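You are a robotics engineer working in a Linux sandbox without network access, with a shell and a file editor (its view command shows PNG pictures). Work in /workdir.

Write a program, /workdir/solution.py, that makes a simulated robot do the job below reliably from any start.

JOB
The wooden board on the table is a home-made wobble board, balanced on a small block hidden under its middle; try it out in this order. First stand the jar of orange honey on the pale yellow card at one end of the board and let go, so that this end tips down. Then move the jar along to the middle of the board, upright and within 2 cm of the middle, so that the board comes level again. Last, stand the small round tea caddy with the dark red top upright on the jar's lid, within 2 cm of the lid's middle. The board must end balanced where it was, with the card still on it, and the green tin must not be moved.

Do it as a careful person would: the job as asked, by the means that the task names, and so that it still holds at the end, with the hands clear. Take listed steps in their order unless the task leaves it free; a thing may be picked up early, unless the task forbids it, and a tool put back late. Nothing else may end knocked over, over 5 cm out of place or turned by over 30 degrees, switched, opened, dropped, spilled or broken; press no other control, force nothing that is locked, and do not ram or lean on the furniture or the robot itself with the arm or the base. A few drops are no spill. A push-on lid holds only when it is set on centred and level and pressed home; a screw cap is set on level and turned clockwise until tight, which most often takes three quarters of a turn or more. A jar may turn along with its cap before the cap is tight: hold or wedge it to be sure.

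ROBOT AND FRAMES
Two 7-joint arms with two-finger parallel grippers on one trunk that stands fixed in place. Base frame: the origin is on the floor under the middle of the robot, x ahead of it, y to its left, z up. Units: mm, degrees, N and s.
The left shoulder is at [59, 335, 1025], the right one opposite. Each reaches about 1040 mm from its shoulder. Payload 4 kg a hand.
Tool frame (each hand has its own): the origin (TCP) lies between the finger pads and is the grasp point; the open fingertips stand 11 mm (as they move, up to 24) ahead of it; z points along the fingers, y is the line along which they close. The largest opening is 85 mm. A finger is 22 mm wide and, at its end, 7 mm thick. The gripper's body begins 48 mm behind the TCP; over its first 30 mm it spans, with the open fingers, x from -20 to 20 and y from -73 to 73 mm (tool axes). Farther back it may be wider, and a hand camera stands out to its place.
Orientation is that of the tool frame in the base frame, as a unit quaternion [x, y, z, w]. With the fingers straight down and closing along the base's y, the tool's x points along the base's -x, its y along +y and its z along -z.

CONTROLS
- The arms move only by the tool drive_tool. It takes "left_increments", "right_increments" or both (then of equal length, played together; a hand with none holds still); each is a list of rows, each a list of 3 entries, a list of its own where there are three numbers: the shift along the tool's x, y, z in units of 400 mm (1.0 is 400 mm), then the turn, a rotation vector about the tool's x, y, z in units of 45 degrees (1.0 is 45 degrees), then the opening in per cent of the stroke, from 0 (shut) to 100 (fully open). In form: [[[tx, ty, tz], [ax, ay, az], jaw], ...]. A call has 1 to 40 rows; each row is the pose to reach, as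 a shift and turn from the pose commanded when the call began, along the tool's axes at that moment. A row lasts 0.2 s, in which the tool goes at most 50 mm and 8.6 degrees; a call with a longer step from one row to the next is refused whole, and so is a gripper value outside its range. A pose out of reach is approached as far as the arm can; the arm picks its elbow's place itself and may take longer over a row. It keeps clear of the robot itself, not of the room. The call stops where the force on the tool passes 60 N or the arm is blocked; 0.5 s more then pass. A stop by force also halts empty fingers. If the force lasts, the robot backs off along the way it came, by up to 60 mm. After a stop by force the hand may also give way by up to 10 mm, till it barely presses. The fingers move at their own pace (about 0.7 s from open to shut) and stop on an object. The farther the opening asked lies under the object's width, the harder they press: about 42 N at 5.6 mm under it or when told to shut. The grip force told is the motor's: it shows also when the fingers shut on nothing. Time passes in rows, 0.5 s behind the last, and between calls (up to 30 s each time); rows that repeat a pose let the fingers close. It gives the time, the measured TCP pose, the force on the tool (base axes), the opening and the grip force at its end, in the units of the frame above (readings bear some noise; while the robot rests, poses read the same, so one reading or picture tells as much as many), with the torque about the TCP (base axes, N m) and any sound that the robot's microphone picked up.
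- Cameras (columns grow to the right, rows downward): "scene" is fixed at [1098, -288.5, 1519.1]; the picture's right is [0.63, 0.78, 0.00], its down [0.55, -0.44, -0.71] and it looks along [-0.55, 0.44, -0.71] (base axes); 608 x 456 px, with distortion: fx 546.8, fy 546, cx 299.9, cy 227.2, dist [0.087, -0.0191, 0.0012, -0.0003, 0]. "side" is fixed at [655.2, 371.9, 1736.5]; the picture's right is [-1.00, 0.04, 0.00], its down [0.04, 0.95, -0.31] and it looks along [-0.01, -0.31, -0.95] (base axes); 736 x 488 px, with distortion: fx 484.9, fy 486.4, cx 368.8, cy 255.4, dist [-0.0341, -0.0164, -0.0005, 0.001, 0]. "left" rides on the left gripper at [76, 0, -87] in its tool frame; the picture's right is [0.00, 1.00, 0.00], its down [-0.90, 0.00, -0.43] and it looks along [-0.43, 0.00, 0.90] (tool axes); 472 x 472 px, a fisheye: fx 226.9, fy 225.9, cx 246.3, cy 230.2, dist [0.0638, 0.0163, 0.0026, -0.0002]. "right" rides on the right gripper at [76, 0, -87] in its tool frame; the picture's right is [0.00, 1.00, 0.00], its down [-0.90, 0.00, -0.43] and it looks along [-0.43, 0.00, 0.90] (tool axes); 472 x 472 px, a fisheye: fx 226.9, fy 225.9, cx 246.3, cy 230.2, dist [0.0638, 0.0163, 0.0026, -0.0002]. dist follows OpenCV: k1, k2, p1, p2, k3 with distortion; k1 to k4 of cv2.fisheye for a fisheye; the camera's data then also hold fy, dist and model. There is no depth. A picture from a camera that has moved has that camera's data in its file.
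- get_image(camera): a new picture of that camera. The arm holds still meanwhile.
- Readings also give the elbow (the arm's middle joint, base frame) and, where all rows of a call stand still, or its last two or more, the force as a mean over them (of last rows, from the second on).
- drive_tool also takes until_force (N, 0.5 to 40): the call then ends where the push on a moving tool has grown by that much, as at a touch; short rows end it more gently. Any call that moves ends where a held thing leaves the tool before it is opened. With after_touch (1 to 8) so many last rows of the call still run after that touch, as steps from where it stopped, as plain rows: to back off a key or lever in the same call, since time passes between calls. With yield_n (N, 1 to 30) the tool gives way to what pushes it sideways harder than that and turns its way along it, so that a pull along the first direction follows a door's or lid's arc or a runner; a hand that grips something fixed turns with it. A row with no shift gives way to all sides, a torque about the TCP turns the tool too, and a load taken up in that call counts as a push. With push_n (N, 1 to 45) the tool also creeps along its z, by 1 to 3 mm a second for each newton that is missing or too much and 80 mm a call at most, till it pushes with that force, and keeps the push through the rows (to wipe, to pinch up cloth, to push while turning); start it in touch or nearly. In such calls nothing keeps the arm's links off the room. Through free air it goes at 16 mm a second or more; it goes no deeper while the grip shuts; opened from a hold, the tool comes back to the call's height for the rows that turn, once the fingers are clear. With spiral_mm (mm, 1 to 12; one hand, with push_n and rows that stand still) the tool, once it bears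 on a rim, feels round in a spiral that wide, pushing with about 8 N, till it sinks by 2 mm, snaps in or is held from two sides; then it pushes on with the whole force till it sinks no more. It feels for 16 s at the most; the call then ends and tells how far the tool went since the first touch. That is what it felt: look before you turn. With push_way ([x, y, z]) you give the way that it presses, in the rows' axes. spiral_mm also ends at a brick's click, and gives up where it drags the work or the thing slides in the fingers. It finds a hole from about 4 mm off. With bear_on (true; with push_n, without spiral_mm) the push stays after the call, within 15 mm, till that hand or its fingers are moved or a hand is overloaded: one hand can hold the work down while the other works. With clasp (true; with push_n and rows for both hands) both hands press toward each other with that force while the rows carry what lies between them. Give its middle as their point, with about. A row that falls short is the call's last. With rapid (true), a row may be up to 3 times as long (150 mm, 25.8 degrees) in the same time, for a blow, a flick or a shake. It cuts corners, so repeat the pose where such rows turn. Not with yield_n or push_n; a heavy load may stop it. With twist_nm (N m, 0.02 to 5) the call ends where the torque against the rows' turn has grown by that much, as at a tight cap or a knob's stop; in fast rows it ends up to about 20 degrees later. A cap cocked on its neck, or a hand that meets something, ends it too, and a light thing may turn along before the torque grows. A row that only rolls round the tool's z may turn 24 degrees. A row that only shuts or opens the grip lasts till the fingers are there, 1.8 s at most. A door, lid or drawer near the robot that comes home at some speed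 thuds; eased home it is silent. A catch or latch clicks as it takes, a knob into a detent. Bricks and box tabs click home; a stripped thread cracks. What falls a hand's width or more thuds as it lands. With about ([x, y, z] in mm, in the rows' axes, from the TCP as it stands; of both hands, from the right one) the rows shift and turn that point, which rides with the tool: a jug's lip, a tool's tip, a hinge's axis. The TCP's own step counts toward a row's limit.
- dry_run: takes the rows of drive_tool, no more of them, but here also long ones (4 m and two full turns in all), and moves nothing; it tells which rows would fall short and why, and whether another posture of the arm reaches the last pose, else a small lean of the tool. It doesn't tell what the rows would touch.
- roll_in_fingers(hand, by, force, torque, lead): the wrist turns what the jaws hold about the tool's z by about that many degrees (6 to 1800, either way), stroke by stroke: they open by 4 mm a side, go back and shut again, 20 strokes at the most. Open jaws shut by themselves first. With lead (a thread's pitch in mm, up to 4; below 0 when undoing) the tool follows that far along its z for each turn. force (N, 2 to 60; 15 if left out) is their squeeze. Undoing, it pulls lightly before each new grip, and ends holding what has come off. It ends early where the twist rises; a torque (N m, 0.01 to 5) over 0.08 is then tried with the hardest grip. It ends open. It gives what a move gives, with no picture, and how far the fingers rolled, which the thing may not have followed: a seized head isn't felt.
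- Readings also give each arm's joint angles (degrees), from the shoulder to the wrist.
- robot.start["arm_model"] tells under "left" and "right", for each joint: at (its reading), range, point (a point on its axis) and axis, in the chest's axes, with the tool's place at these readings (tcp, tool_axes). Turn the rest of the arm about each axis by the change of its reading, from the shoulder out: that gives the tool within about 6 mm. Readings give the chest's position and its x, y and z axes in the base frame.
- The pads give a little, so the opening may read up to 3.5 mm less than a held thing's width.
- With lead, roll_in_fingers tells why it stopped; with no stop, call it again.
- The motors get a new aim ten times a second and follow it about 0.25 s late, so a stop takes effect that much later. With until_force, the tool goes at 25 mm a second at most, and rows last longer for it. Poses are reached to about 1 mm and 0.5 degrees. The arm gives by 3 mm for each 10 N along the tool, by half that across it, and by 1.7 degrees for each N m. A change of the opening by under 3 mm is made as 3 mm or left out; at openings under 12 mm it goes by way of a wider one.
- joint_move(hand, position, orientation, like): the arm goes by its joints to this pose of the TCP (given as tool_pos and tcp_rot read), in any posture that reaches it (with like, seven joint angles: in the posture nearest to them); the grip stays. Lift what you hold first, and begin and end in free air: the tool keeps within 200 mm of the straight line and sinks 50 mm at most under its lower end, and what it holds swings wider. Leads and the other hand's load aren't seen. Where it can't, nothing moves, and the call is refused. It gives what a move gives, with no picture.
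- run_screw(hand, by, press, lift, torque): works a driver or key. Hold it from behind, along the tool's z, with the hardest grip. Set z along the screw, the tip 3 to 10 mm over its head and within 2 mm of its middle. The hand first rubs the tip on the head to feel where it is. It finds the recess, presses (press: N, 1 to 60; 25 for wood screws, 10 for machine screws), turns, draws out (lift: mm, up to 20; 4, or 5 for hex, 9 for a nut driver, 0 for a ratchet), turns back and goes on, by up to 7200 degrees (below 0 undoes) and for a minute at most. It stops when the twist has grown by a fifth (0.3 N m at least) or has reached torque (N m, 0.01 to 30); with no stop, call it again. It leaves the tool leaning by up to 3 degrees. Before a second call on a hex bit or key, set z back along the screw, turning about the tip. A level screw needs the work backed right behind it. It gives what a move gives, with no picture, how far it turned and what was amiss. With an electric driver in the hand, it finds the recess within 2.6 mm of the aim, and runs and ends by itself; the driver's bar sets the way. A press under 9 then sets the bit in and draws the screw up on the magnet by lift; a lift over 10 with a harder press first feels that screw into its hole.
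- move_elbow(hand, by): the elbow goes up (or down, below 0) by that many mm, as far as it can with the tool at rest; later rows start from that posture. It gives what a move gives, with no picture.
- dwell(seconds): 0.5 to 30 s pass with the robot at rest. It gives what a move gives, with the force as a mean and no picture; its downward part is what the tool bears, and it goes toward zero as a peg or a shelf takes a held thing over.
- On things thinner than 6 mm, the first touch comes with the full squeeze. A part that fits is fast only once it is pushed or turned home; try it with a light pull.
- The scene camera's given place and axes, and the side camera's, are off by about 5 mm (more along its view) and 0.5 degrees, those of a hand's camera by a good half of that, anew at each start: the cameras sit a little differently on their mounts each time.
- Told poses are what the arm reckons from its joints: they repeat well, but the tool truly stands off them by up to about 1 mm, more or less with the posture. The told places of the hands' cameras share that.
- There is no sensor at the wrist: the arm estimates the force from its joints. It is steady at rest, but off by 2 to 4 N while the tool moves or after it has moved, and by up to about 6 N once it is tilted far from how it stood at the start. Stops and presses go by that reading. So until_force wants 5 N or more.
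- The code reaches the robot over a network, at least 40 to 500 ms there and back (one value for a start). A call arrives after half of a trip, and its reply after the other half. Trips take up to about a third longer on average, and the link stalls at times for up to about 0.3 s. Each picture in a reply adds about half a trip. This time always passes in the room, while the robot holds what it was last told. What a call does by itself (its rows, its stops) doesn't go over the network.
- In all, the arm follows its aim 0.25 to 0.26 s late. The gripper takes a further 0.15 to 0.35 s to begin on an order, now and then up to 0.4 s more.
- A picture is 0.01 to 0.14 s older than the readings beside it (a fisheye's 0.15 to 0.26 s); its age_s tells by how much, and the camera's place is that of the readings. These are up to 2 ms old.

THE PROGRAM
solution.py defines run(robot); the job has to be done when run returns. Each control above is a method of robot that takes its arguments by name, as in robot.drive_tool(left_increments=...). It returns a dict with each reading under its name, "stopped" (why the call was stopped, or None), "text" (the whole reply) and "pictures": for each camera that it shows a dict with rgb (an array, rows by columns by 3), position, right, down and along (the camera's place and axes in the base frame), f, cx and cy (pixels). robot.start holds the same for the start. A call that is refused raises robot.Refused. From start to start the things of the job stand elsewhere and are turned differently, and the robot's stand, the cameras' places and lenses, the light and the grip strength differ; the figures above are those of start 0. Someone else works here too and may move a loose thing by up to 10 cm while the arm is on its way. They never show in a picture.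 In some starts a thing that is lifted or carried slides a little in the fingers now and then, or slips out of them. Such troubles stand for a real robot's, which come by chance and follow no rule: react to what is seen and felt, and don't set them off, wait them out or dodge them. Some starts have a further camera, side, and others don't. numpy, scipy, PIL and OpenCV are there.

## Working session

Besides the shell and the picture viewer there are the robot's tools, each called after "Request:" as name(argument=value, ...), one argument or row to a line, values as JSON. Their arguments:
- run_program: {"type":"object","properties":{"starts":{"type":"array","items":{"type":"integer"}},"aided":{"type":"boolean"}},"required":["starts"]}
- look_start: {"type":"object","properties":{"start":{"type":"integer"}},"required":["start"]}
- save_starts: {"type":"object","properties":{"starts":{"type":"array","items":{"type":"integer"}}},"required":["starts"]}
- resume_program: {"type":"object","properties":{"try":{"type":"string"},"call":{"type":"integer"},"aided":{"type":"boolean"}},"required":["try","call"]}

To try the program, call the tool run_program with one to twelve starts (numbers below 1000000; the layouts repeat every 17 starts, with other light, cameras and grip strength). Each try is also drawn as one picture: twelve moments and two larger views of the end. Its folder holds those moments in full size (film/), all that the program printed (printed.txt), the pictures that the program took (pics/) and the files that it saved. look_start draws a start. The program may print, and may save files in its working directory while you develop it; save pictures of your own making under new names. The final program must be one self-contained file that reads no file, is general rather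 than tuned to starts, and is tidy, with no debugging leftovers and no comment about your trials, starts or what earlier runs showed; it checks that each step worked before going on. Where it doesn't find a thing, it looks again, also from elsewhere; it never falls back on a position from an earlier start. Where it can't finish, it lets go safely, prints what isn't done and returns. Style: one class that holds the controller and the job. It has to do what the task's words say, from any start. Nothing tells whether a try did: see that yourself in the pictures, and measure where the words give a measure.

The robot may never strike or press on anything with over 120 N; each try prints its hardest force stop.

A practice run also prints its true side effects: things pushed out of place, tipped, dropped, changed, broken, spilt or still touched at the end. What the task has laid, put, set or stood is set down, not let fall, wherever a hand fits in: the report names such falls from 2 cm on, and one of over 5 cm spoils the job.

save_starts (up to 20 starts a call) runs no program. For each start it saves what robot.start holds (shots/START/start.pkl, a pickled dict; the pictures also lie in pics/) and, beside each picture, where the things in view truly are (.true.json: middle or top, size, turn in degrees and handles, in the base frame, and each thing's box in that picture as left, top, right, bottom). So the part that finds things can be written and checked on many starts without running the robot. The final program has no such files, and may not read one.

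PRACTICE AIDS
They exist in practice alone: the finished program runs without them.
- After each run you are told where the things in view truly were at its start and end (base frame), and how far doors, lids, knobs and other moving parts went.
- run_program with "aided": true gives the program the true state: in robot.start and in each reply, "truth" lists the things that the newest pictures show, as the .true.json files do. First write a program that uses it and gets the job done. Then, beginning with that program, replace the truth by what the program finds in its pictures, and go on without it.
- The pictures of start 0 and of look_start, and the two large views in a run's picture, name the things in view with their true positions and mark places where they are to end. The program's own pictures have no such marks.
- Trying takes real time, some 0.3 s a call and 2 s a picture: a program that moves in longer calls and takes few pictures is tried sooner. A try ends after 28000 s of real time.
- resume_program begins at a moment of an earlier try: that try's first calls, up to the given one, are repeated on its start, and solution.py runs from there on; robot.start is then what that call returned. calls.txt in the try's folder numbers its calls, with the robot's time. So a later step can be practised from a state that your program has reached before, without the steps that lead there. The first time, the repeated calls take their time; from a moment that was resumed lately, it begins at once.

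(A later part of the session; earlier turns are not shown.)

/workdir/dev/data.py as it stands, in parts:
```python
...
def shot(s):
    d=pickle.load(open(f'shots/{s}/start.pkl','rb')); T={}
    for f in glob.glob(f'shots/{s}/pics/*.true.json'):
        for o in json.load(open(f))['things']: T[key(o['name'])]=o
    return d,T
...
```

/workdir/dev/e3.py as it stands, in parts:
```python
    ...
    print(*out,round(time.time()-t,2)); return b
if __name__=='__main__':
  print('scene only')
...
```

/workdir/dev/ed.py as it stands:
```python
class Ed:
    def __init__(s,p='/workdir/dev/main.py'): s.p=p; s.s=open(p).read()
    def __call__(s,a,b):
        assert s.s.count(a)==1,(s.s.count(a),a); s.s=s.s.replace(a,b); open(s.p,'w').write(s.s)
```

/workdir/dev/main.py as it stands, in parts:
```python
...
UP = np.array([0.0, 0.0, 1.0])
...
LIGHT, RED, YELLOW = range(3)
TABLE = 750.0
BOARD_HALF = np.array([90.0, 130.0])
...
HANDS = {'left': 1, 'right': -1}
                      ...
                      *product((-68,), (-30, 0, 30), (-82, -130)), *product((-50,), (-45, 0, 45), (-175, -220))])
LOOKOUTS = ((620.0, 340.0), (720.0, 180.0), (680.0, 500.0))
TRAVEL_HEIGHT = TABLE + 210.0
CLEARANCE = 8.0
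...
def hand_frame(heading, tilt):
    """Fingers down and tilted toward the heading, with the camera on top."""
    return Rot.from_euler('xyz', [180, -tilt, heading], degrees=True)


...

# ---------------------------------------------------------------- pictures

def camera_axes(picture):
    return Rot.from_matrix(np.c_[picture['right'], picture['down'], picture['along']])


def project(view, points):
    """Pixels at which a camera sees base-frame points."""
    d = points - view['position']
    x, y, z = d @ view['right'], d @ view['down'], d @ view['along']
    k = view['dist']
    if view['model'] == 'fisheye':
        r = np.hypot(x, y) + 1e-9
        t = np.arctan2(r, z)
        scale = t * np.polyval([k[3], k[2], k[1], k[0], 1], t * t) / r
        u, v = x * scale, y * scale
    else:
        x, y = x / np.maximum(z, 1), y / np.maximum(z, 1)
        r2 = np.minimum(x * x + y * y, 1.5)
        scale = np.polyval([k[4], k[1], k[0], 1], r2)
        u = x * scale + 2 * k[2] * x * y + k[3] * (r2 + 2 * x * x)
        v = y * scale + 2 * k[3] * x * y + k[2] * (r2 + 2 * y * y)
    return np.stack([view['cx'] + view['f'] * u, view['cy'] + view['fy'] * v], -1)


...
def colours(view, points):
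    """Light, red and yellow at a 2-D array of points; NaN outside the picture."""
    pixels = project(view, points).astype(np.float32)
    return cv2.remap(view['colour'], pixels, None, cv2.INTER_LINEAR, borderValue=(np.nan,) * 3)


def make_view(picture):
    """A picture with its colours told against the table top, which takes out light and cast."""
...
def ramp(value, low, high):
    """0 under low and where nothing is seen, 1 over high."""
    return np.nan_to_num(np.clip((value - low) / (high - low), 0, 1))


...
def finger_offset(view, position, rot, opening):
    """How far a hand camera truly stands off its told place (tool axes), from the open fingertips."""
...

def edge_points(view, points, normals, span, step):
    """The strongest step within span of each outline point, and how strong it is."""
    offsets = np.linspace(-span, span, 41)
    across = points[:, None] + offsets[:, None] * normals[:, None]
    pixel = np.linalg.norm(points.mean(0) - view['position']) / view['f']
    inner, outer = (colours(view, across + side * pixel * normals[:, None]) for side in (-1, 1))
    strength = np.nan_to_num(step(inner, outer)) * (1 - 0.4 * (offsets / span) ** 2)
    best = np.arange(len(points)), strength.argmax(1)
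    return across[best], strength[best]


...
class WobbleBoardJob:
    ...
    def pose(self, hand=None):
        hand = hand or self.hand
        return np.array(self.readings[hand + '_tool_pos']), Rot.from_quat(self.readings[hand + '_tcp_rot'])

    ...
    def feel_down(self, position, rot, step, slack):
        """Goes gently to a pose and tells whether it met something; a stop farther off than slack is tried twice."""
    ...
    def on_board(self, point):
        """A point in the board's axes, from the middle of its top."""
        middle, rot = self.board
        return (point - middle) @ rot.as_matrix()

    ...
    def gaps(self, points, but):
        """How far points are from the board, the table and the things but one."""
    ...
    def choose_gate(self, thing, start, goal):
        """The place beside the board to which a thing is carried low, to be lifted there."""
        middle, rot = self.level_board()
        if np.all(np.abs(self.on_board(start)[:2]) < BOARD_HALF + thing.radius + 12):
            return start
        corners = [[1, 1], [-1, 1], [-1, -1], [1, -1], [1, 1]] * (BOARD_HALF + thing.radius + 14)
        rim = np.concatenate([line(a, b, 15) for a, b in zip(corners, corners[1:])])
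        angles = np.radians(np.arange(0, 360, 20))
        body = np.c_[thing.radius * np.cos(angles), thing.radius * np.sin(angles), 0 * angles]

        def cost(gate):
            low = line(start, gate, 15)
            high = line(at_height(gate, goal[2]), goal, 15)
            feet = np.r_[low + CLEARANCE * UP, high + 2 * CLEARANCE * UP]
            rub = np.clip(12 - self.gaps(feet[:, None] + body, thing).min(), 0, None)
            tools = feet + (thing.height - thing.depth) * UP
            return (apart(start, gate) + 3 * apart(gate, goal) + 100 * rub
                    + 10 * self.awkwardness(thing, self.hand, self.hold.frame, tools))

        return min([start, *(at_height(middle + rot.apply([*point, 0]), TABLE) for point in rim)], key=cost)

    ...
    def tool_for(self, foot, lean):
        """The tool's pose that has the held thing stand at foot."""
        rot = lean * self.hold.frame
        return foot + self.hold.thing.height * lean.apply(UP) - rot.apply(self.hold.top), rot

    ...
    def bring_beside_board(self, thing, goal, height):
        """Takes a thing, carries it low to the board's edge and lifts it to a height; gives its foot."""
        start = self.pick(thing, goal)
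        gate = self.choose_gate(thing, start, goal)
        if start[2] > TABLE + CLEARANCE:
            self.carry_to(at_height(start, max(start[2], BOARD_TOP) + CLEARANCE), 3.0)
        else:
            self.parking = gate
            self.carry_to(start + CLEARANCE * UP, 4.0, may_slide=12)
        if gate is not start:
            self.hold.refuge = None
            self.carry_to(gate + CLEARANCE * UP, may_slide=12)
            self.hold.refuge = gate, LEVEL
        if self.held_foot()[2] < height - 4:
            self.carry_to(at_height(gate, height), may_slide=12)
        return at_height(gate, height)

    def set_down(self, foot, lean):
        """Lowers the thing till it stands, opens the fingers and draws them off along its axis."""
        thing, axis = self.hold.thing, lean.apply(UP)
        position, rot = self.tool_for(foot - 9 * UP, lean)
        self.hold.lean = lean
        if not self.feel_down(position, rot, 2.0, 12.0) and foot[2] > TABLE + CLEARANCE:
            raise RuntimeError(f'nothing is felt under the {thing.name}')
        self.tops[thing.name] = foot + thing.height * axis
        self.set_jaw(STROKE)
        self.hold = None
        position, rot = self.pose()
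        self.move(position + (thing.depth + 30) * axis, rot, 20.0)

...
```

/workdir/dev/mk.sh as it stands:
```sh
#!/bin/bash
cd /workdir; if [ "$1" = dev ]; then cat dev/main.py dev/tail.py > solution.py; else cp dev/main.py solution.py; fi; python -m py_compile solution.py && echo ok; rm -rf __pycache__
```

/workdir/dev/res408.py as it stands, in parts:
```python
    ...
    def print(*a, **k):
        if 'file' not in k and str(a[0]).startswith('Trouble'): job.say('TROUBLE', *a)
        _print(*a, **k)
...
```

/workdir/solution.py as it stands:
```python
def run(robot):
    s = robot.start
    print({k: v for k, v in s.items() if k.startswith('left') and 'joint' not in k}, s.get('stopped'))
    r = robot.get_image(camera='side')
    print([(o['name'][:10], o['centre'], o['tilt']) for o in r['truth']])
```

View /workdir/dev/v1.png

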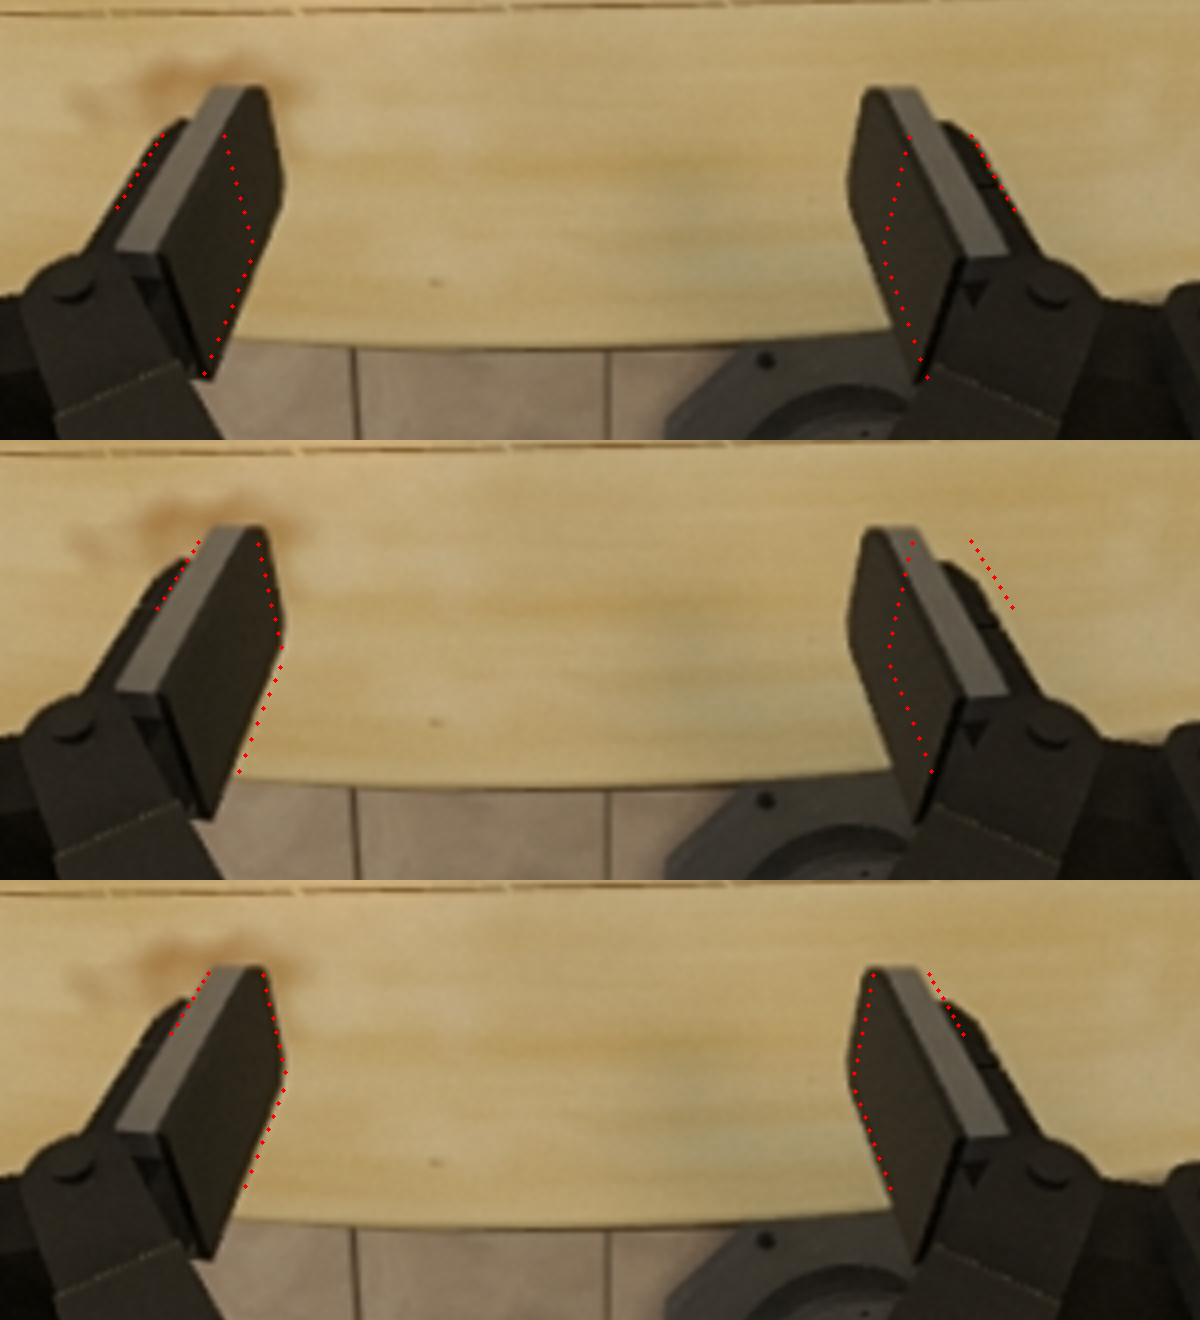

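```bash
cd /workdir; cat > dev/calib.py <<'EOF'
import sys, json, glob, os, pickle; sys.path.insert(0, 'dev')
from main import *
from multiprocessing import Pool
np.set_printoptions(precision=1, suppress=True, linewidth=160)
def pic(f):
    j = json.load(open(f[:-3] + 'json')); j['rgb'] = cv2.imread(f)[..., ::-1].copy(); return j
def model(opening):
    half = opening / 2 + 0.7
    run = np.linspace(0, 1, 8)[:, None]
    tip = [9, half, 11] + run * [-18, 0, 0]
    lower = [-11, half, 9] + run * [0, 0, -20]
    upper = [11, half + 7, 8] + run * [0, 0, -14]
    outward = np.repeat([[0, 0, 1.5], [-1.5, 0, 0], [0, 1, 0]], len(run), 0)
    return (np.r_[a, a * [1, -1, 1]] for a in (np.r_[tip, lower, upper], outward))
def scores(view, position, rot, shifts):
    points, outward = model(85.2); out = []
    for sh in np.array_split(shifts, 1 + len(shifts) // 30000):
        free, dark = (colours(view, position + (points + side * outward - sh[:, None]) @ rot.as_matrix().T)[..., LIGHT] for side in (1, -1))
        out.append([np.nan_to_num(np.tanh(free - dark)).mean(1),
                    np.nan_to_num(np.exp(np.minimum(free, 0)) - np.exp(np.minimum(dark, 0))).mean(1),
                    (ramp(free, -0.8, -0.3) * ramp(free - dark, 0, 0.6)).mean(1)])
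    return np.concatenate(out, 1)
def one(a):
    d, hand = a
    fs = sorted(f for f in glob.glob(d + '/pics/0[01][0-9]_%s.png' % hand) if '/000_' not in f)
    if not fs: return
    p = pic(fs[0]); view = make_view(p)
    want = [620, 340 * HANDS[hand], 1000]; rot = hand_frame(0, 28)
    p0 = pic(d + '/pics/000_%s.png' % hand)
    # the told mount: from this run's own start picture is not stored with the pose, so take the start's pickle if there is one
    s = int(d.split('start')[-1]); f = f'shots/{s}/start.pkl'
    if not os.path.exists(f): return
    S = pickle.load(open(f, 'rb'))
    pos, r0 = np.array(S[hand + '_tool_pos']), Rot.from_quat(S[hand + '_tcp_rot']); p0 = S['pictures'][hand]
    place, axes = r0.inv().apply(p0['position'] - pos), r0.inv() * camera_axes(p0)
    rot = camera_axes(view) * axes.inv(); position = view['position'] - rot.apply(place)
    if np.linalg.norm(position - want) > 15: return
    shifts = np.indices((31,) * 3).reshape(3, -1).T - 15.
    res = []
    for sc in scores(view, position, rot, shifts):
        b = shifts[sc.argmax()]; far = np.linalg.norm(shifts - b, axis=1) > 6
        res.append((b, sc.max(), sc[far].max()))
    return d, hand, place, finger_offset(view, position, rot, 85.2), res
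if __name__ == '__main__':
    seen = {}
    for d in sorted(glob.glob('runs/*_start*')):
        if os.path.exists(d + '/pics/008_right.png') or os.path.exists(d + '/pics/009_right.png'): seen[d.split('start')[-1]] = d
    with Pool(4) as P: R = [r for r in P.map(one, [(d, h) for d in seen.values() for h in HANDS]) if r]
    pickle.dump(R, open('dev/calib.pkl', 'wb')); print(len(seen), len(R))
    print('missing pickles', [s for s in seen if not os.path.exists(f'shots/{s}/start.pkl')])
EOF
nproc; time python dev/calib.py; python - <<'EOF'
import pickle, numpy as np
np.set_printoptions(precision=1, suppress=True, linewidth=160)
R = pickle.load(open('/workdir/dev/calib.pkl', 'rb'))
for d, h, place, old, res in R[:70]:
    print(d[5:], h[0], place, old, *['%s %.2f %.2f' % r for r in res])
EOF
```

```text
2
112 28
missing pickles ['17', '21', '27', '30', '31', '32', '33', '36', '40', '41', '43', '45', '46', '47', '48', '49', '50', '51', '52', '53', '54', '55', '56', '57', '58', '59', '60', '61', '62', '63', '64', '65', '66', '67', '68', '69', '204', '205', '206', '207', '208', '209', '210', '211', '212', '213', '214', '215', '1301', '216', '217', '218', '220', '2417', '35002', '48113', '590024', '600035', '771146', '70', '71', '72', '73', '74', '80', '97', '401', '402', '403', '404', '405', '406', '407', '409', '410', '411', '412', '420', '423', '426', '429', '432', '435', '438', '441', '510', '511', '512', '513', '514', '515', '517', '518', '519', '520', '521']
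014_start0 l [ 76.1  -0.3 -86.5] [-0.5  0.8 -3.2] [ 0.  1. -3.] 0.37 0.30 [ 1.  1. -4.] 0.27 0.23 [ 1.  1. -4.] 0.70 0.45
014_start0 r [ 76.5   0.3 -87.2] [ 2.  -0.5 -7. ] [ 2. -1. -7.] 0.32 0.31 [-1. -1. 14.] 0.23 0.23 [ 3. -1. -8.] 0.61 0.53
009_start12 l [ 76.8  -0.4 -86.1] [-4.2 -0.2  2. ] [-4.  0.  2.] 0.33 0.32 [ 2. -3. -4.] 0.22 0.22 [ 2. -3. -4.] 0.57 0.52
009_start12 r [ 75.8   0.1 -87. ] [-2.   1.  -3.2] [-2.  1. -3.] 0.42 0.31 [-1.  1. -4.] 0.29 0.23 [ 0.  1. -4.] 0.70 0.52
008_start3 l [ 76.2  -0.2 -86. ] [ 0.8  0.8 -5.5] [ 1.  1. -6.] 0.38 0.30 [ 2.  1. -6.] 0.28 0.22 [ 2.  1. -6.] 0.72 0.46
008_start3 r [ 76.6   0.4 -87. ] [-1.8  1.   0.2] [-2.  1.  0.] 0.39 0.31 [0. 1. 0.] 0.28 0.19 [0. 1. 0.] 0.69 0.51
009_start7 l [ 76.2   0.4 -86. ] [-0.8  2.  -1.8] [-1.  2. -2.] 0.43 0.35 [ 0.  2. -2.] 0.31 0.21 [ 1.  2. -2.] 0.75 0.48
009_start7 r [ 76.1  -0.5 -87.2] [-0.5 -3.5  0. ] [-1. -3.  1.] 0.35 0.33 [ 0. -3.  0.] 0.22 0.20 [ 1. -3. -1.] 0.54 0.48
009_start8 l [ 76.6   0.1 -86.1] [ 2.8  0.  -5. ] [ 3.  0. -5.] 0.41 0.32 [ 4.  0. -6.] 0.29 0.24 [ 4.  0. -6.] 0.74 0.46
009_start8 r [ 76.2   0.5 -86.8] [ 1.2 -4.2 -1.2] [ 1. -4. -1.] 0.36 0.34 [-1. -4. 15.] 0.23 0.23 [ 3. -4. -2.] 0.58 0.49
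008_start1 l [ 76.6   0.2 -85.7] [-2.5  0.8 -5. ] [-2.  1. -5.] 0.46 0.35 [-1.  1. -6.] 0.33 0.24 [-1.  1. -6.] 0.75 0.47
008_start1 r [ 77.   -0.2 -87.1] [-2.5  0.5  0.5] [-2.  1.  1.] 0.37 0.32 [-2.  1.  1.] 0.25 0.22 [-1.  1.  0.] 0.59 0.49
009_start11 l [ 76.1  -0.4 -86.2] [-0.5 -0.2 -1.2] [ 0.  0. -1.] 0.43 0.32 [ 1.  0. -2.] 0.33 0.23 [ 1.  0. -2.] 0.75 0.50
009_start11 r [ 76.4   0.4 -87.1] [-2.8 -1.   2.8] [-3. -1.  3.] 0.43 0.33 [-2. -1.  2.] 0.30 0.21 [-1. -1.  2.] 0.69 0.53
009_start2 l [ 76.7  -0.3 -86.3] [ 0.8  2.5 -3.8] [ 1.  2. -4.] 0.36 0.33 [-2.  2. 14.] 0.23 0.22 [ 2.  2. -5.] 0.58 0.47
009_start2 r [ 75.9   0.  -87. ] [ 0.5 -2.2 -6. ] [ 0. -2. -6.] 0.39 0.32 [ 2. -2. -7.] 0.29 0.25 [ 2. -2. -7.] 0.72 0.51
009_start5 l [ 75.9  -0.  -86.4] [ 0.  -0.8  3.2] [ 0. -1.  3.] 0.38 0.29 [ 1. -1.  3.] 0.26 0.19 [ 1. -1.  3.] 0.62 0.46
009_start5 r [ 76.7   0.2 -87. ] [-2.2  1.5  0.5] [-2.  2.  1.] 0.37 0.31 [-1.  2.  1.] 0.26 0.23 [-1.  2.  0.] 0.66 0.53
009_start6 l [ 76.5   0.2 -86.2] [-3.2 -0.8 -0.2] [-3. -1.  0.] 0.40 0.32 [-2. -1. -1.] 0.27 0.21 [-2. -1. -1.] 0.65 0.50
009_start6 r [ 75.9  -0.7 -87.1] [1.  3.8 2. ] [1. 4. 2.] 0.39 0.35 [1. 4. 2.] 0.27 0.22 [2. 4. 1.] 0.66 0.52
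009_start9 l [ 76.    0.  -85.8] [ 3.5 -0.5 -2.2] [ 4. -1. -2.] 0.34 0.30 [ 5. -1. -3.] 0.23 0.22 [ 5. -1. -3.] 0.61 0.48
009_start9 r [ 76.7  -0.2 -86.9] [-3.2 -0.2  5.2] [-3.  0.  6.] 0.36 0.30 [-3.  0.  5.] 0.25 0.22 [-2.  0.  5.] 0.61 0.53
017_start219 l [ 76.2  -0.5 -86.4] [ 1.   2.8 -5.8] [ 1.  3. -6.] 0.36 0.34 [ 2.  3. -6.] 0.25 0.21 [ 3.  3. -6.] 0.64 0.43
017_start219 r [ 76.9   0.1 -86.9] [ 0.   1.2 -3.5] [ 0.  1. -4.] 0.38 0.31 [ 1.  1. -4.] 0.28 0.23 [ 1.  1. -4.] 0.69 0.51
027_start408 l [ 75.9   0.2 -86.3] [ 3.5  2.5 -3.2] [ 4.  2. -3.] 0.33 0.32 [ 1.  2. 15.] 0.22 0.21 [ 5.  3. -4.] 0.56 0.45
027_start408 r [ 76.4  -0.8 -86.9] [ 1.8  1.2 -4.2] [ 2.  1. -5.] 0.37 0.30 [ 3.  1. -5.] 0.25 0.24 [ 3.  1. -5.] 0.66 0.52
031_start516 l [ 75.6   0.2 -84.9] [0.5 2.5 6.8] [  3.   3. -10.] 0.39 0.33 [  4.   3. -11.] 0.28 0.24 [  4.   3. -11.] 0.70 0.43
031_start516 r [ 76.1  -0.4 -87.3] [-1.8  2.2 -1. ] [-2.  2. -1.] 0.37 0.33 [-1.  2. -2.] 0.22 0.20 [ 0.  2. -2.] 0.63 0.50
real	0m8.262s
user	0m12.977s
sys	0m2.473s
```

```bash
cd /workdir; cat > dev/calib2.py <<'EOF'
import sys, json, glob, os, pickle; sys.path.insert(0, 'dev')
from main import *
np.set_printoptions(precision=1, suppress=True, linewidth=160)
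def pic(f):
    j = json.load(open(f[:-3] + 'json')); j['rgb'] = cv2.imread(f)[..., ::-1].copy(); return j
def mount(s, hand):
    S = pickle.load(open(f'shots/{s}/start.pkl', 'rb'))
    pos, r0 = np.array(S[hand + '_tool_pos']), Rot.from_quat(S[hand + '_tcp_rot']); p0 = S['pictures'][hand]
    return r0.inv().apply(p0['position'] - pos), r0.inv() * camera_axes(p0)
def load(d, hand):
    fs = sorted(f for f in glob.glob(d + '/pics/0[01][0-9]_%s.png' % hand) if '/000_' not in f)
    if not fs: return
    p = pic(fs[0]); view = make_view(p); s = d.split('start')[-1]
    place, axes = mount(s if os.path.exists(f'shots/{s}/start.pkl') else 0, hand)
    rot = camera_axes(view) * axes.inv(); position = view['position'] - rot.apply(place)
    if np.linalg.norm(position - [620, 340 * HANDS[hand], 1000]) < 15: return p, view, position, rot
if __name__ == '__main__':
    ims = []
    for d, hand in (('runs/008_start1', 'left'), ('runs/009_start11', 'right')):
        p, view, position, rot = load(d, hand); off = finger_offset(view, position, rot, 85.2); print(off)
        # the picture as it falls on the plane x = 11 of the tool, y to the right, z upward
        y, z = np.meshgrid(np.arange(25, 85, .1), np.arange(25, -45, -.1))
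        for x in (11, -11):
            P = np.stack([0 * y + x, y, z], -1)
            uv = project(view, position + (P - off) @ rot.as_matrix().T).astype(np.float32)
            im = cv2.remap(p['rgb'], uv, None, cv2.INTER_CUBIC)
            for a in range(30, 85, 10): im[:, (a - 25) * 10] = 255, 0, 0; cv2.putText(im, str(a), ((a - 25) * 10, 15), 0, .5, (0, 0, 255))
            for a in range(20, -45, -10): im[(25 - a) * 10] = 255, 0, 0; cv2.putText(im, str(a), (0, (25 - a) * 10), 0, .5, (0, 0, 255))
            ims.append(im)
    cv2.imwrite('dev/v1.png', np.vstack([np.hstack(ims[:2]), np.hstack(ims[2:])])[..., ::-1])
EOF
python dev/calib2.py
```

```text
[-2.5  0.8 -5. ]
[-2.8 -1.   2.8]
```

View /workdir/dev/v1.png

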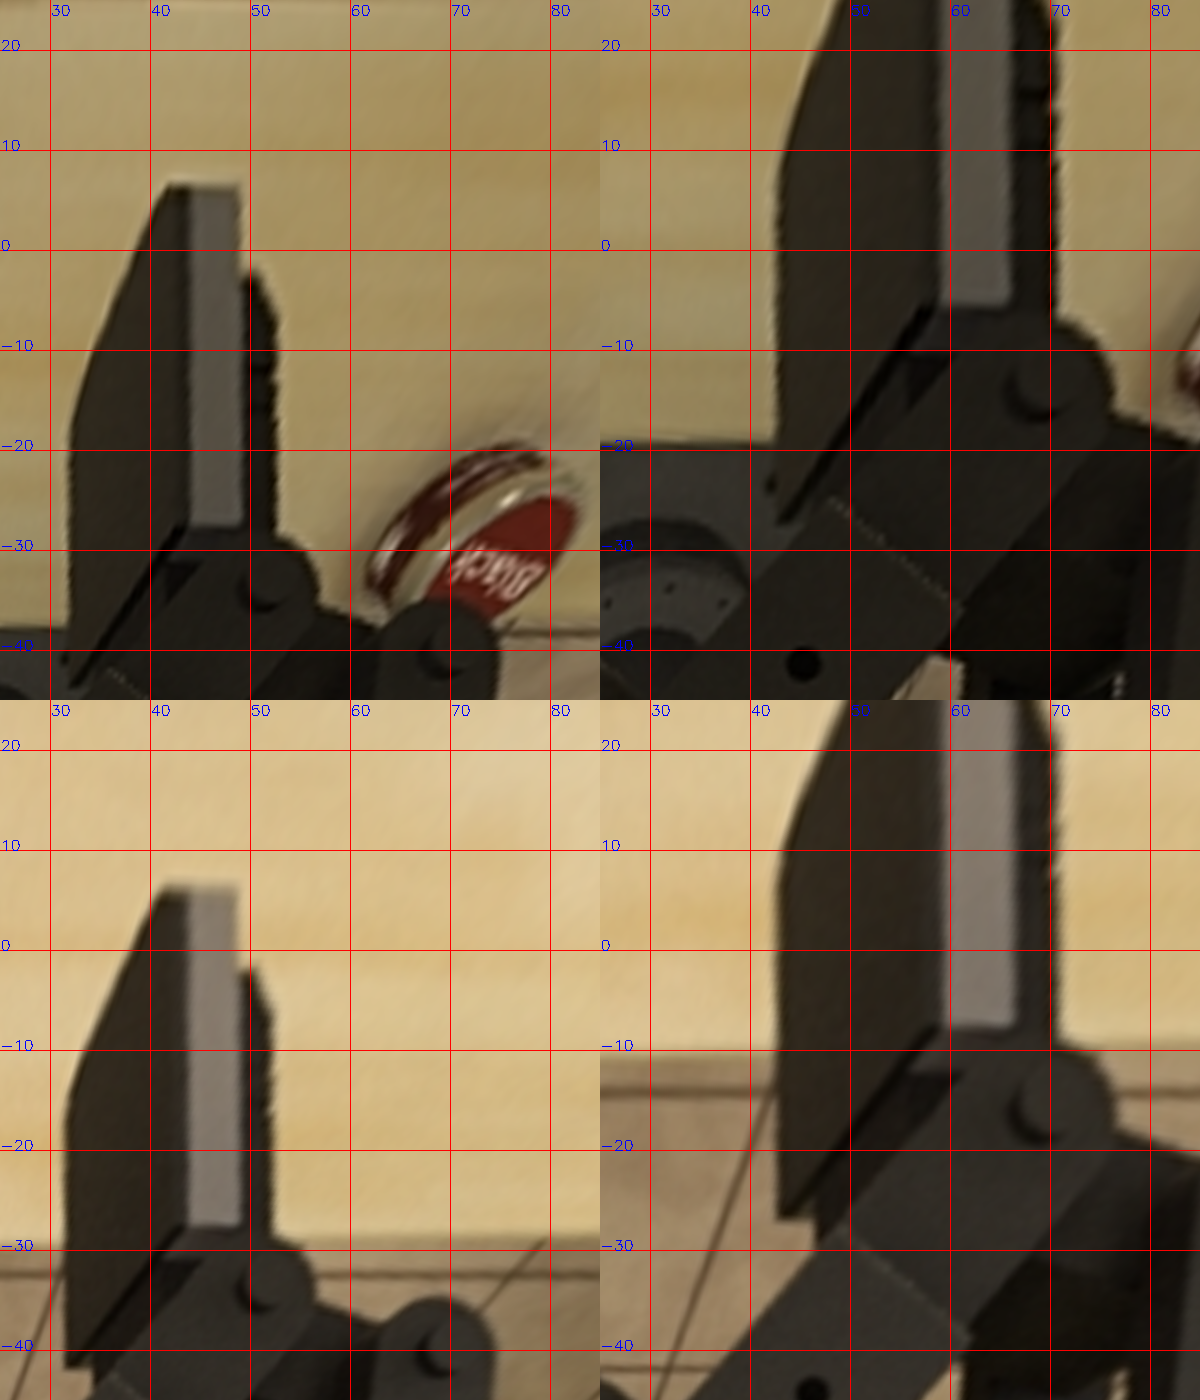

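```bash
cd /workdir; cat > dev/calib3.py <<'EOF'
import sys; sys.path.insert(0, 'dev')
from calib2 import *
from multiprocessing import Pool
EDGES = np.array([[[11, 1, 6.5], [11, 6, 6.5], [0, 0, 1.2]],
                  [[9, 0.7, 11], [-9, 0.7, 11], [0, -1.2, 0]],
                  [[-11, 0.5, 7], [-11, 0.5, -15], [0, -1.2, 0]],
                  [[11, 9.8, -8], [11, 9.8, -26], [0, 1.2, 0]]])
def model(opening):
    points = np.linspace(EDGES[:, 0], EDGES[:, 1], 6).reshape(-1, 3) + [0, opening / 2, 0]
    outward = np.tile(EDGES[:, 2], (6, 1))
    return (np.r_[a, a * [1, -1, 1]] for a in (points, outward))
def score(view, position, rot, shifts):
    points, outward = model(85.2)
    free, dark = (colours(view, position + (points + side * outward - shifts[:, None]) @ rot.as_matrix().T)[..., LIGHT] for side in (1, -1))
    return (ramp(free, -0.8, -0.3) * ramp(free - dark, 0, 1.2)).mean(1)
def one(a):
    r = load(*a)
    if not r: return
    p, view, position, rot = r
    shifts = np.indices((31,) * 3).reshape(3, -1).T - 15.
    sc = score(view, position, rot, shifts); b = shifts[sc.argmax()]; far = sc[np.linalg.norm(shifts - b, axis=1) > 6].max()
    fine = b + 0.25 * (np.indices((17,) * 3).reshape(3, -1).T - 8); s2 = score(view, position, rot, fine)
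    return *a, finger_offset(view, position, rot, 85.2), fine[s2.argmax()], sc.max(), far
if __name__ == '__main__':
    seen = {}
    for d in sorted(glob.glob('runs/*_start*')):
        if os.path.exists(d + '/pics/008_right.png') or os.path.exists(d + '/pics/009_right.png'): seen[d.split('start')[-1]] = d
    with Pool(2) as P: R = [r for r in P.map(one, [(d, h) for d in seen.values() for h in HANDS]) if r]
    pickle.dump(R, open('dev/calib.pkl', 'wb')); print(len(seen), len(R))
    old, new = (np.array([r[k] for r in R]) for k in (2, 3)); best, far = (np.array([r[k] for r in R]) for k in (4, 5))
    ok = np.linalg.norm(old - new, axis=1) < 3.5
    print('new mean', new.mean(0), 'sd', new.std(0), 'min', new.min(0), 'max', new.max(0), '\nnew-old', (new - old)[ok].mean(0), (new - old)[ok].std(0))
    print('best', np.percentile(best, [0, 5, 50, 100]) * 100, 'far', np.percentile(far, [0, 50, 95, 100]) * 100, 'ratio', np.percentile(far / best, [50, 95, 100]) * 100)
    for r, k in zip(R, ok):
        if not k or r[5] / r[4] > .85: print(r[0][5:], r[1], r[2], r[3], '%.2f %.2f' % r[4:])
EOF
time python dev/calib3.py
```

```text
112 220
new mean [-0.2 -0.  -1.1] sd [2.  1.8 3.1] min [ -5.   -4.2 -10.2] max [5.2 4.2 7.5] 
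new-old [ 0.6 -0.  -0.6] [0.3 0.1 0.3]
best [54.6 59.5 67.8 78.9] far [34.4 39.  42.1 44.4] ratio [57.8 63.  69.1]
031_start516 left [0.5 2.5 6.8] [  3.    3.2 -10.2] 0.73 0.40
real	0m36.176s
user	0m57.240s
sys	0m12.066s
```

```bash
cd /workdir; cp dev/main.py dev/main_v4.py; cd dev; python - <<'EOF'
from ed import Ed
rep = Ed()
src = open('main.py').read()
a = src.index("    half = opening / 2 + 0.7\n"); b = src.index("def edge_points")
rep(src[a:b], '''    start, end, outward = np.moveaxis(FINGER_EDGES, 1, 0)
    points = np.linspace(start, end, 6).reshape(-1, 3) + [0, opening / 2, 0]
    points, outward = (np.r_[a, a * [1, -1, 1]] for a in (points, np.tile(outward, (6, 1))))
    best = np.zeros(3)
    for step in (1.0, 0.25):
        shifts = best + step * (np.indices((29,) * 3).reshape(3, -1).T - 14)
        free, dark = (colours(view, position + (points + side * outward - shifts[:, None]) @ rot.as_matrix().T)
                      for side in (1.2, -1.2))
        score = (ramp(free, -0.8, -0.3) * ramp(free - dark, 0, 1.2))[..., LIGHT].mean(1)
        best = shifts[score.argmax()]
    return best if score.max() > 0.47 else np.zeros(3)


''')
rep("LOOKOUTS = (", '''# A finger's outline as its camera sees it: start, end and outward way of each edge, with y from the pad.
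FINGER_EDGES = np.array([[[11, 1, 6.5], [11, 6, 6.5], [0, 0, 1]], [[9, 0.7, 11], [-9, 0.7, 11], [0, -1, 0]],
                         [[-11, 0.5, 7], [-11, 0.5, -15], [0, -1, 0]], [[11, 9.8, -8], [11, 9.8, -26], [0, 1, 0]]])
LOOKOUTS = (''')
rep("        if np.all(np.abs(self.on_board(start)[:2]) < BOARD_HALF + thing.radius + 12):\n            return start\n",
    "        if start[2] > TABLE + CLEARANCE:\n            return start\n")
rep("(BOARD_HALF + thing.radius + 14)", "(BOARD_HALF + thing.radius + 24)")
rep("rub = np.clip(12 - self.gaps(feet[:, None] + body, thing).min(), 0, None)", "rub = np.clip(20 - self.gaps(feet[:, None] + body, thing).min(), 0, None)")
rep("self.tool_for(foot - 9 * UP, lean)", "self.tool_for(foot - 18 * UP, lean)")
rep("self.feel_down(position, rot, 2.0, 12.0)", "self.feel_down(position, rot, 2.0, 21.0)")
EOF
cd ..; diff dev/main_v4.py dev/main.py; grep -h -B3 "left the tool" runs/*/out.txt | grep -E "carry_to|let_go|set_down" | grep -i "stopped" | awk '{print $3,$4,$5,$6,$7}' | head -30
```

```text
34a35,37
> # A finger's outline as its camera sees it: start, end and outward way of each edge, with y from the pad.
> FINGER_EDGES = np.array([[[11, 1, 6.5], [11, 6, 6.5], [0, 0, 1]], [[9, 0.7, 11], [-9, 0.7, 11], [0, -1, 0]],
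>                          [[-11, 0.5, 7], [-11, 0.5, -15], [0, -1, 0]], [[11, 9.8, -8], [11, 9.8, -26], [0, 1, 0]]])
191,197c194,196
<     half = opening / 2 + 0.7
<     run = np.linspace(0, 1, 8)[:, None]
<     tip = [9, half, 11] + run * [-18, 0, 0]
<     lower = [-11, half, 9] + run * [0, 0, -20]
<     upper = [11, half + 7, 8] + run * [0, 0, -14]
<     outward = np.repeat([[0, 0, 1.5], [-1.5, 0, 0], [0, 1, 0]], len(run), 0)
<     points, outward = (np.r_[a, a * [1, -1, 1]] for a in (np.r_[tip, lower, upper], outward))
---
>     start, end, outward = np.moveaxis(FINGER_EDGES, 1, 0)
>     points = np.linspace(start, end, 6).reshape(-1, 3) + [0, opening / 2, 0]
>     points, outward = (np.r_[a, a * [1, -1, 1]] for a in (points, np.tile(outward, (6, 1))))
200c199
<         shifts = best + step * (np.indices((17,) * 3).reshape(3, -1).T - 8)
---
>         shifts = best + step * (np.indices((29,) * 3).reshape(3, -1).T - 14)
202,203c201,202
<                       for side in (1, -1))
<         score = np.nan_to_num(np.tanh(free - dark)[..., LIGHT]).mean(1) - 0.0004 * np.sum(shifts ** 2, 1)
---
>                       for side in (1.2, -1.2))
>         score = (ramp(free, -0.8, -0.3) * ramp(free - dark, 0, 1.2))[..., LIGHT].mean(1)
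205c204
<     return best if score.max() > 0.2 else np.zeros(3)
---
>     return best if score.max() > 0.47 else np.zeros(3)
592c591
<         if np.all(np.abs(self.on_board(start)[:2]) < BOARD_HALF + thing.radius + 12):
---
>         if start[2] > TABLE + CLEARANCE:
594c593
<         corners = [[1, 1], [-1, 1], [-1, -1], [1, -1], [1, 1]] * (BOARD_HALF + thing.radius + 14)
---
>         corners = [[1, 1], [-1, 1], [-1, -1], [1, -1], [1, 1]] * (BOARD_HALF + thing.radius + 24)
603c602
<             rub = np.clip(12 - self.gaps(feet[:, None] + body, thing).min(), 0, None)
---
>             rub = np.clip(20 - self.gaps(feet[:, None] + body, thing).min(), 0, None)
747c746
<         position, rot = self.tool_for(foot - 9 * UP, lean)
---
>         position, rot = self.tool_for(foot - 18 * UP, lean)
749c748
<         if not self.feel_down(position, rot, 2.0, 12.0) and foot[2] > TABLE + CLEARANCE:
---
>         if not self.feel_down(position, rot, 2.0, 21.0) and foot[2] > TABLE + CLEARANCE:
carry_to [619.6 -49.6 911.4] w
carry_to [798.8 65.7 911.5] w
carry_to [805.9 147.1 911.5] w
carry_to [714.1 62.2 910.1] w
carry_to [635.8 173.7 919.2] w
```

```bash
cd /workdir; dev/mk.sh dev; cat dev/summ.py
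```

```text
ok
import sys,json,re,numpy as np
for d in sys.argv[1:]:
    L=json.load(open(d+'/log.json')); B=[l['truth'] for l in L if l['tag']=='view_board']; o=d.split('_start')[1]+':'
    c=lambda T,k:np.array(T[k]['centre'][:2])
    tip=[T for T in B if T['board']['tilt']>=5 and T['jar']['centre'][2]>810]
    if tip:
        T=tip[0]; a=np.radians(T['card']['yaw']); e=c(T,'jar')-c(T,'card'); e[1]+=5.2*np.sign(c(T,'board')[1]-c(T,'jar')[1])
        o+=' card(%.0f,%.0f) lev %.0f'%(e@[np.cos(a),np.sin(a)],e@[-np.sin(a),np.cos(a)],abs(c(T,'board')[1]-c(T,'jar')[1])-5.2)
    else: o+=' NO TIP'
    T=B[-1]; o+=' | mid %.0f lid %.0f z%d tilt %d/%d moved %.0f/%.0f'%(np.linalg.norm(c(T,'jar')-c(T,'board')),np.linalg.norm(c(T,'jar')-c(T,'caddy')),T['caddy']['centre'][2],T['board']['tilt'],T['caddy']['tilt'],np.linalg.norm(c(T,'board')-c(B[0],'board')),np.linalg.norm(c(T,'card')-c(B[0],'card')))
    ev=[]; last=0; thing=''
    for line in open(d+'/out.txt'):
        w=line.split()
        if 'set_jaw' in line: last=0
        if 'see#' in line: thing=w[2]; pos=re.findall(r'[-\d.]+',line.split('[')[1])[:3] if '[' in line else ''
        if 'SLID' in line and float(w[2])-last>3: ev.append('%s slid %.0f'%(thing[0],float(w[2])-last)); last=float(w[2])
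        if 'TROUBLE' in line: ev.append('T@%s '%w[0]+('lost' if 'left the tool' in line else ' '.join(w[3:9])))
    print(o,'| looks',len(B),'|','; '.join(ev))
```

Request:
run_program(
  starts=[516,517,512,442,444,445,448,450,451,453,456,457],
  aided=true,
)

```text
start 516: the program ran to its end; ended at 147 s after 118 calls; force stops 0; side effects: none; picture: runs/035_start516/film.png
truly, at the start (base frame, mm): sealed jar of orchard honey middle [673.0, -171.0, 795.0], turned 39.0 degrees; time card 11 middle [780.0, -30.0, 778.0], turned -90.0 degrees; bread board middle [780.0, 50.0, 771.0], turned 180.0 degrees; caddy of black tea middle [720.0, 337.0, 770.0], turned 0.0 degrees
truly, at the end (base frame, mm): sealed jar of orchard honey middle [782.0, 49.0, 823.0], turned 51.0 degrees; time card 11 middle [780.0, -30.0, 778.0], turned -90.0 degrees; bread board middle [780.0, 50.0, 771.0], turned -180.0 degrees; caddy of black tea middle [784.0, 49.0, 888.0], turned 4.0 degrees; tin of peas middle [950.0, -361.0, 805.0], turned 180.0 degrees
Trouble: stopped in row 3 (right hand): the held thing left the tool; the commanded pose is now the measured one.
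Done.

start 517: the program ran to its end; ended at 131 s after 98 calls; force stops 0; side effects: none; picture: runs/035_start517/film.png
truly, at the start (base frame, mm): sealed jar of orchard honey middle [611.0, -307.0, 795.0], turned -82.0 degrees; time card 11 middle [771.0, -95.0, 778.0], turned -173.0 degrees; bread board middle [780.0, -50.0, 771.0], turned -180.0 degrees; caddy of black tea middle [582.0, -55.0, 770.0], turned -147.0 degrees
truly, at the end (base frame, mm): sealed jar of orchard honey middle [780.0, -49.0, 824.0], turned -88.0 degrees; time card 11 middle [772.0, -94.0, 778.0], turned -173.0 degrees; bread board middle [781.0, -49.0, 771.0], turned 180.0 degrees; caddy of black tea middle [781.0, -48.0, 889.0], turned -140.0 degrees; tin of peas middle [883.0, -350.0, 805.0], turned -180.0 degrees
Done.

start 512: the program ran to its end; ended at 135 s after 99 calls; force stops 0; side effects: caddy black does not stay where it was left; picture: runs/035_start512/film.png
truly, at the start (base frame, mm): sealed jar of orchard honey middle [695.0, -262.0, 795.0], turned 45.0 degrees; time card 11 middle [798.0, -69.0, 778.0], turned 33.0 degrees; bread board middle [780.0, 0.0, 771.0], turned 180.0 degrees; caddy of black tea middle [777.0, 284.0, 770.0], turned -68.0 degrees
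truly, at the end (base frame, mm): sealed jar of orchard honey middle [779.0, 3.0, 823.0], turned 51.0 degrees; time card 11 middle [795.0, -78.0, 778.0], turned 37.0 degrees; bread board middle [780.0, 1.0, 771.0], turned -180.0 degrees; caddy of black tea middle [769.0, -5.0, 888.0], turned -67.0 degrees; tin of peas middle [950.0, -401.0, 805.0], turned 180.0 degrees
Done.

start 442: the program ran to its end; ended at 158 s after 120 calls; force stops 0; side effects: none; picture: runs/035_start442/film.png
truly, at the start (base frame, mm): sealed jar of orchard honey middle [700.0, -153.0, 795.0], turned -130.0 degrees; time card 11 middle [783.0, 0.0, 778.0], turned 137.0 degrees; bread board middle [780.0, 50.0, 771.0], turned 180.0 degrees; caddy of black tea middle [779.0, 402.0, 770.0], turned 130.0 degrees
truly, at the end (base frame, mm): sealed jar of orchard honey middle [781.0, 53.0, 824.0], turned -124.0 degrees; time card 11 middle [783.0, 1.0, 778.0], turned 136.0 degrees; bread board middle [781.0, 51.0, 771.0], turned 179.0 degrees; caddy of black tea middle [782.0, 56.0, 889.0], turned 133.0 degrees; tin of peas middle [950.0, -312.0, 805.0], turned 180.0 degrees
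Trouble: stopped in row 4 (left hand): the held thing left the tool; the commanded pose is now the measured one.
Done.

start 444: the program ran to its end; ended at 138 s after 129 calls; force stops 0; side effects: none; picture: runs/035_start444/film.png
truly, at the start (base frame, mm): sealed jar of orchard honey middle [695.0, -262.0, 795.0], turned 45.0 degrees; time card 11 middle [798.0, -69.0, 778.0], turned 33.0 degrees; bread board middle [780.0, 0.0, 771.0], turned 180.0 degrees; caddy of black tea middle [777.0, 284.0, 770.0], turned -68.0 degrees
truly, at the end (base frame, mm): sealed jar of orchard honey middle [778.0, 0.0, 823.0], turned 54.0 degrees; time card 11 middle [795.0, -73.0, 778.0], turned 32.0 degrees; bread board middle [780.0, 0.0, 771.0], turned 180.0 degrees; caddy of black tea middle [769.0, -9.0, 888.0], turned -59.0 degrees; tin of peas middle [950.0, -401.0, 805.0], turned -180.0 degrees
Done.

start 445: the program ran to its end; ended at 149 s after 97 calls; force stops 0; side effects: none; picture: runs/035_start445/film.png
truly, at the start (base frame, mm): sealed jar of orchard honey middle [800.0, -233.0, 795.0], turned -14.0 degrees; time card 11 middle [763.0, 64.0, 778.0], turned 65.0 degrees; bread board middle [780.0, 100.0, 771.0], turned 180.0 degrees; caddy of black tea middle [887.0, 294.0, 770.0], turned -135.0 degrees
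truly, at the end (base frame, mm): sealed jar of orchard honey middle [782.0, 103.0, 824.0], turned -9.0 degrees; time card 11 middle [764.0, 64.0, 778.0], turned 65.0 degrees; bread board middle [781.0, 100.0, 771.0], turned -180.0 degrees; caddy of black tea middle [783.0, 106.0, 888.0], turned -135.0 degrees
Done.

start 448: the program ran to its end; ended at 128 s after 97 calls; force stops 0; side effects: none; picture: runs/035_start448/film.png
truly, at the start (base frame, mm): sealed jar of orchard honey middle [673.0, -171.0, 795.0], turned 39.0 degrees; time card 11 middle [780.0, -30.0, 778.0], turned -90.0 degrees; bread board middle [780.0, 50.0, 771.0], turned 180.0 degrees; caddy of black tea middle [720.0, 337.0, 770.0], turned 0.0 degrees
truly, at the end (base frame, mm): sealed jar of orchard honey middle [781.0, 53.0, 823.0], turned 40.0 degrees; time card 11 middle [781.0, -30.0, 778.0], turned -90.0 degrees; bread board middle [781.0, 50.0, 771.0], turned -180.0 degrees; caddy of black tea middle [782.0, 53.0, 888.0], turned 0.0 degrees; tin of peas middle [950.0, -361.0, 805.0], turned 180.0 degrees
Done.

start 450: the program ran to its end; ended at 105 s after 94 calls; force stops 0; side effects: none; picture: runs/035_start450/film.png
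truly, at the start (base frame, mm): sealed jar of orchard honey middle [761.0, -364.0, 795.0], turned -54.0 degrees; time card 11 middle [748.0, -71.0, 778.0], turned 32.0 degrees; bread board middle [780.0, 0.0, 771.0], turned 180.0 degrees; caddy of black tea middle [834.0, 291.0, 770.0], turned -14.0 degrees
truly, at the end (base frame, mm): sealed jar of orchard honey middle [780.0, 2.0, 823.0], turned -58.0 degrees; time card 11 middle [747.0, -71.0, 778.0], turned 31.0 degrees; bread board middle [781.0, 0.0, 771.0], turned 180.0 degrees; caddy of black tea middle [783.0, 4.0, 888.0], turned -14.0 degrees; tin of peas middle [950.0, -336.0, 805.0], turned 180.0 degrees
Done.

start 451: the program ran to its end; ended at 143 s after 96 calls; force stops 0; side effects: none; picture: runs/035_start451/film.png
truly, at the start (base frame, mm): sealed jar of orchard honey middle [637.0, -353.0, 795.0], turned 146.0 degrees; time card 11 middle [754.0, -88.0, 778.0], turned -159.0 degrees; bread board middle [780.0, -50.0, 771.0], turned 180.0 degrees; caddy of black tea middle [686.0, 357.0, 770.0], turned -161.0 degrees
truly, at the end (base frame, mm): sealed jar of orchard honey middle [781.0, -47.0, 824.0], turned 147.0 degrees; time card 11 middle [754.0, -87.0, 778.0], turned -160.0 degrees; bread board middle [780.0, -49.0, 771.0], turned 179.0 degrees; caddy of black tea middle [781.0, -45.0, 889.0], turned -161.0 degrees
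Done.

start 453: the program ran to its end; ended at 100 s after 95 calls; force stops 0; side effects: none; picture: runs/035_start453/film.png
truly, at the start (base frame, mm): sealed jar of orchard honey middle [673.0, -282.0, 795.0], turned -13.0 degrees; time card 11 middle [765.0, -89.0, 778.0], turned 55.0 degrees; bread board middle [780.0, -50.0, 771.0], turned 180.0 degrees; caddy of black tea middle [621.0, -50.0, 770.0], turned 172.0 degrees
truly, at the end (base frame, mm): sealed jar of orchard honey middle [781.0, -44.0, 823.0], turned -13.0 degrees; time card 11 middle [765.0, -88.0, 778.0], turned 54.0 degrees; bread board middle [780.0, -49.0, 771.0], turned 180.0 degrees; caddy of black tea middle [783.0, -41.0, 888.0], turned 169.0 degrees
Done.

start 456: the program ran to its end; ended at 114 s after 99 calls; force stops 0; side effects: none; picture: runs/035_start456/film.png
truly, at the start (base frame, mm): sealed jar of orchard honey middle [652.0, -262.0, 795.0], turned -100.0 degrees; time card 11 middle [765.0, -75.0, 778.0], turned -58.0 degrees; bread board middle [780.0, -50.0, 771.0], turned 180.0 degrees; caddy of black tea middle [672.0, 335.0, 770.0], turned -97.0 degrees
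truly, at the end (base frame, mm): sealed jar of orchard honey middle [779.0, -49.0, 824.0], turned -99.0 degrees; time card 11 middle [766.0, -74.0, 778.0], turned -59.0 degrees; bread board middle [781.0, -50.0, 771.0], turned 179.0 degrees; caddy of black tea middle [781.0, -48.0, 889.0], turned -97.0 degrees; tin of peas middle [913.0, -350.0, 805.0], turned 180.0 degrees
Done.

start 457: the program ran to its end; ended at 110 s after 98 calls; force stops 0; side effects: none; picture: runs/035_start457/film.png
truly, at the start (base frame, mm): sealed jar of orchard honey middle [747.0, -219.0, 795.0], turned -175.0 degrees; time card 11 middle [745.0, -36.0, 778.0], turned 71.0 degrees; bread board middle [780.0, 0.0, 771.0], turned -180.0 degrees; caddy of black tea middle [764.0, 497.0, 770.0], turned -138.0 degrees
truly, at the end (base frame, mm): sealed jar of orchard honey middle [779.0, 5.0, 823.0], turned -174.0 degrees; time card 11 middle [746.0, -35.0, 778.0], turned 70.0 degrees; bread board middle [781.0, 1.0, 771.0], turned 180.0 degrees; caddy of black tea middle [779.0, 7.0, 888.0], turned -139.0 degrees; tin of peas middle [950.0, -191.0, 805.0], turned -180.0 degrees
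Done.
```

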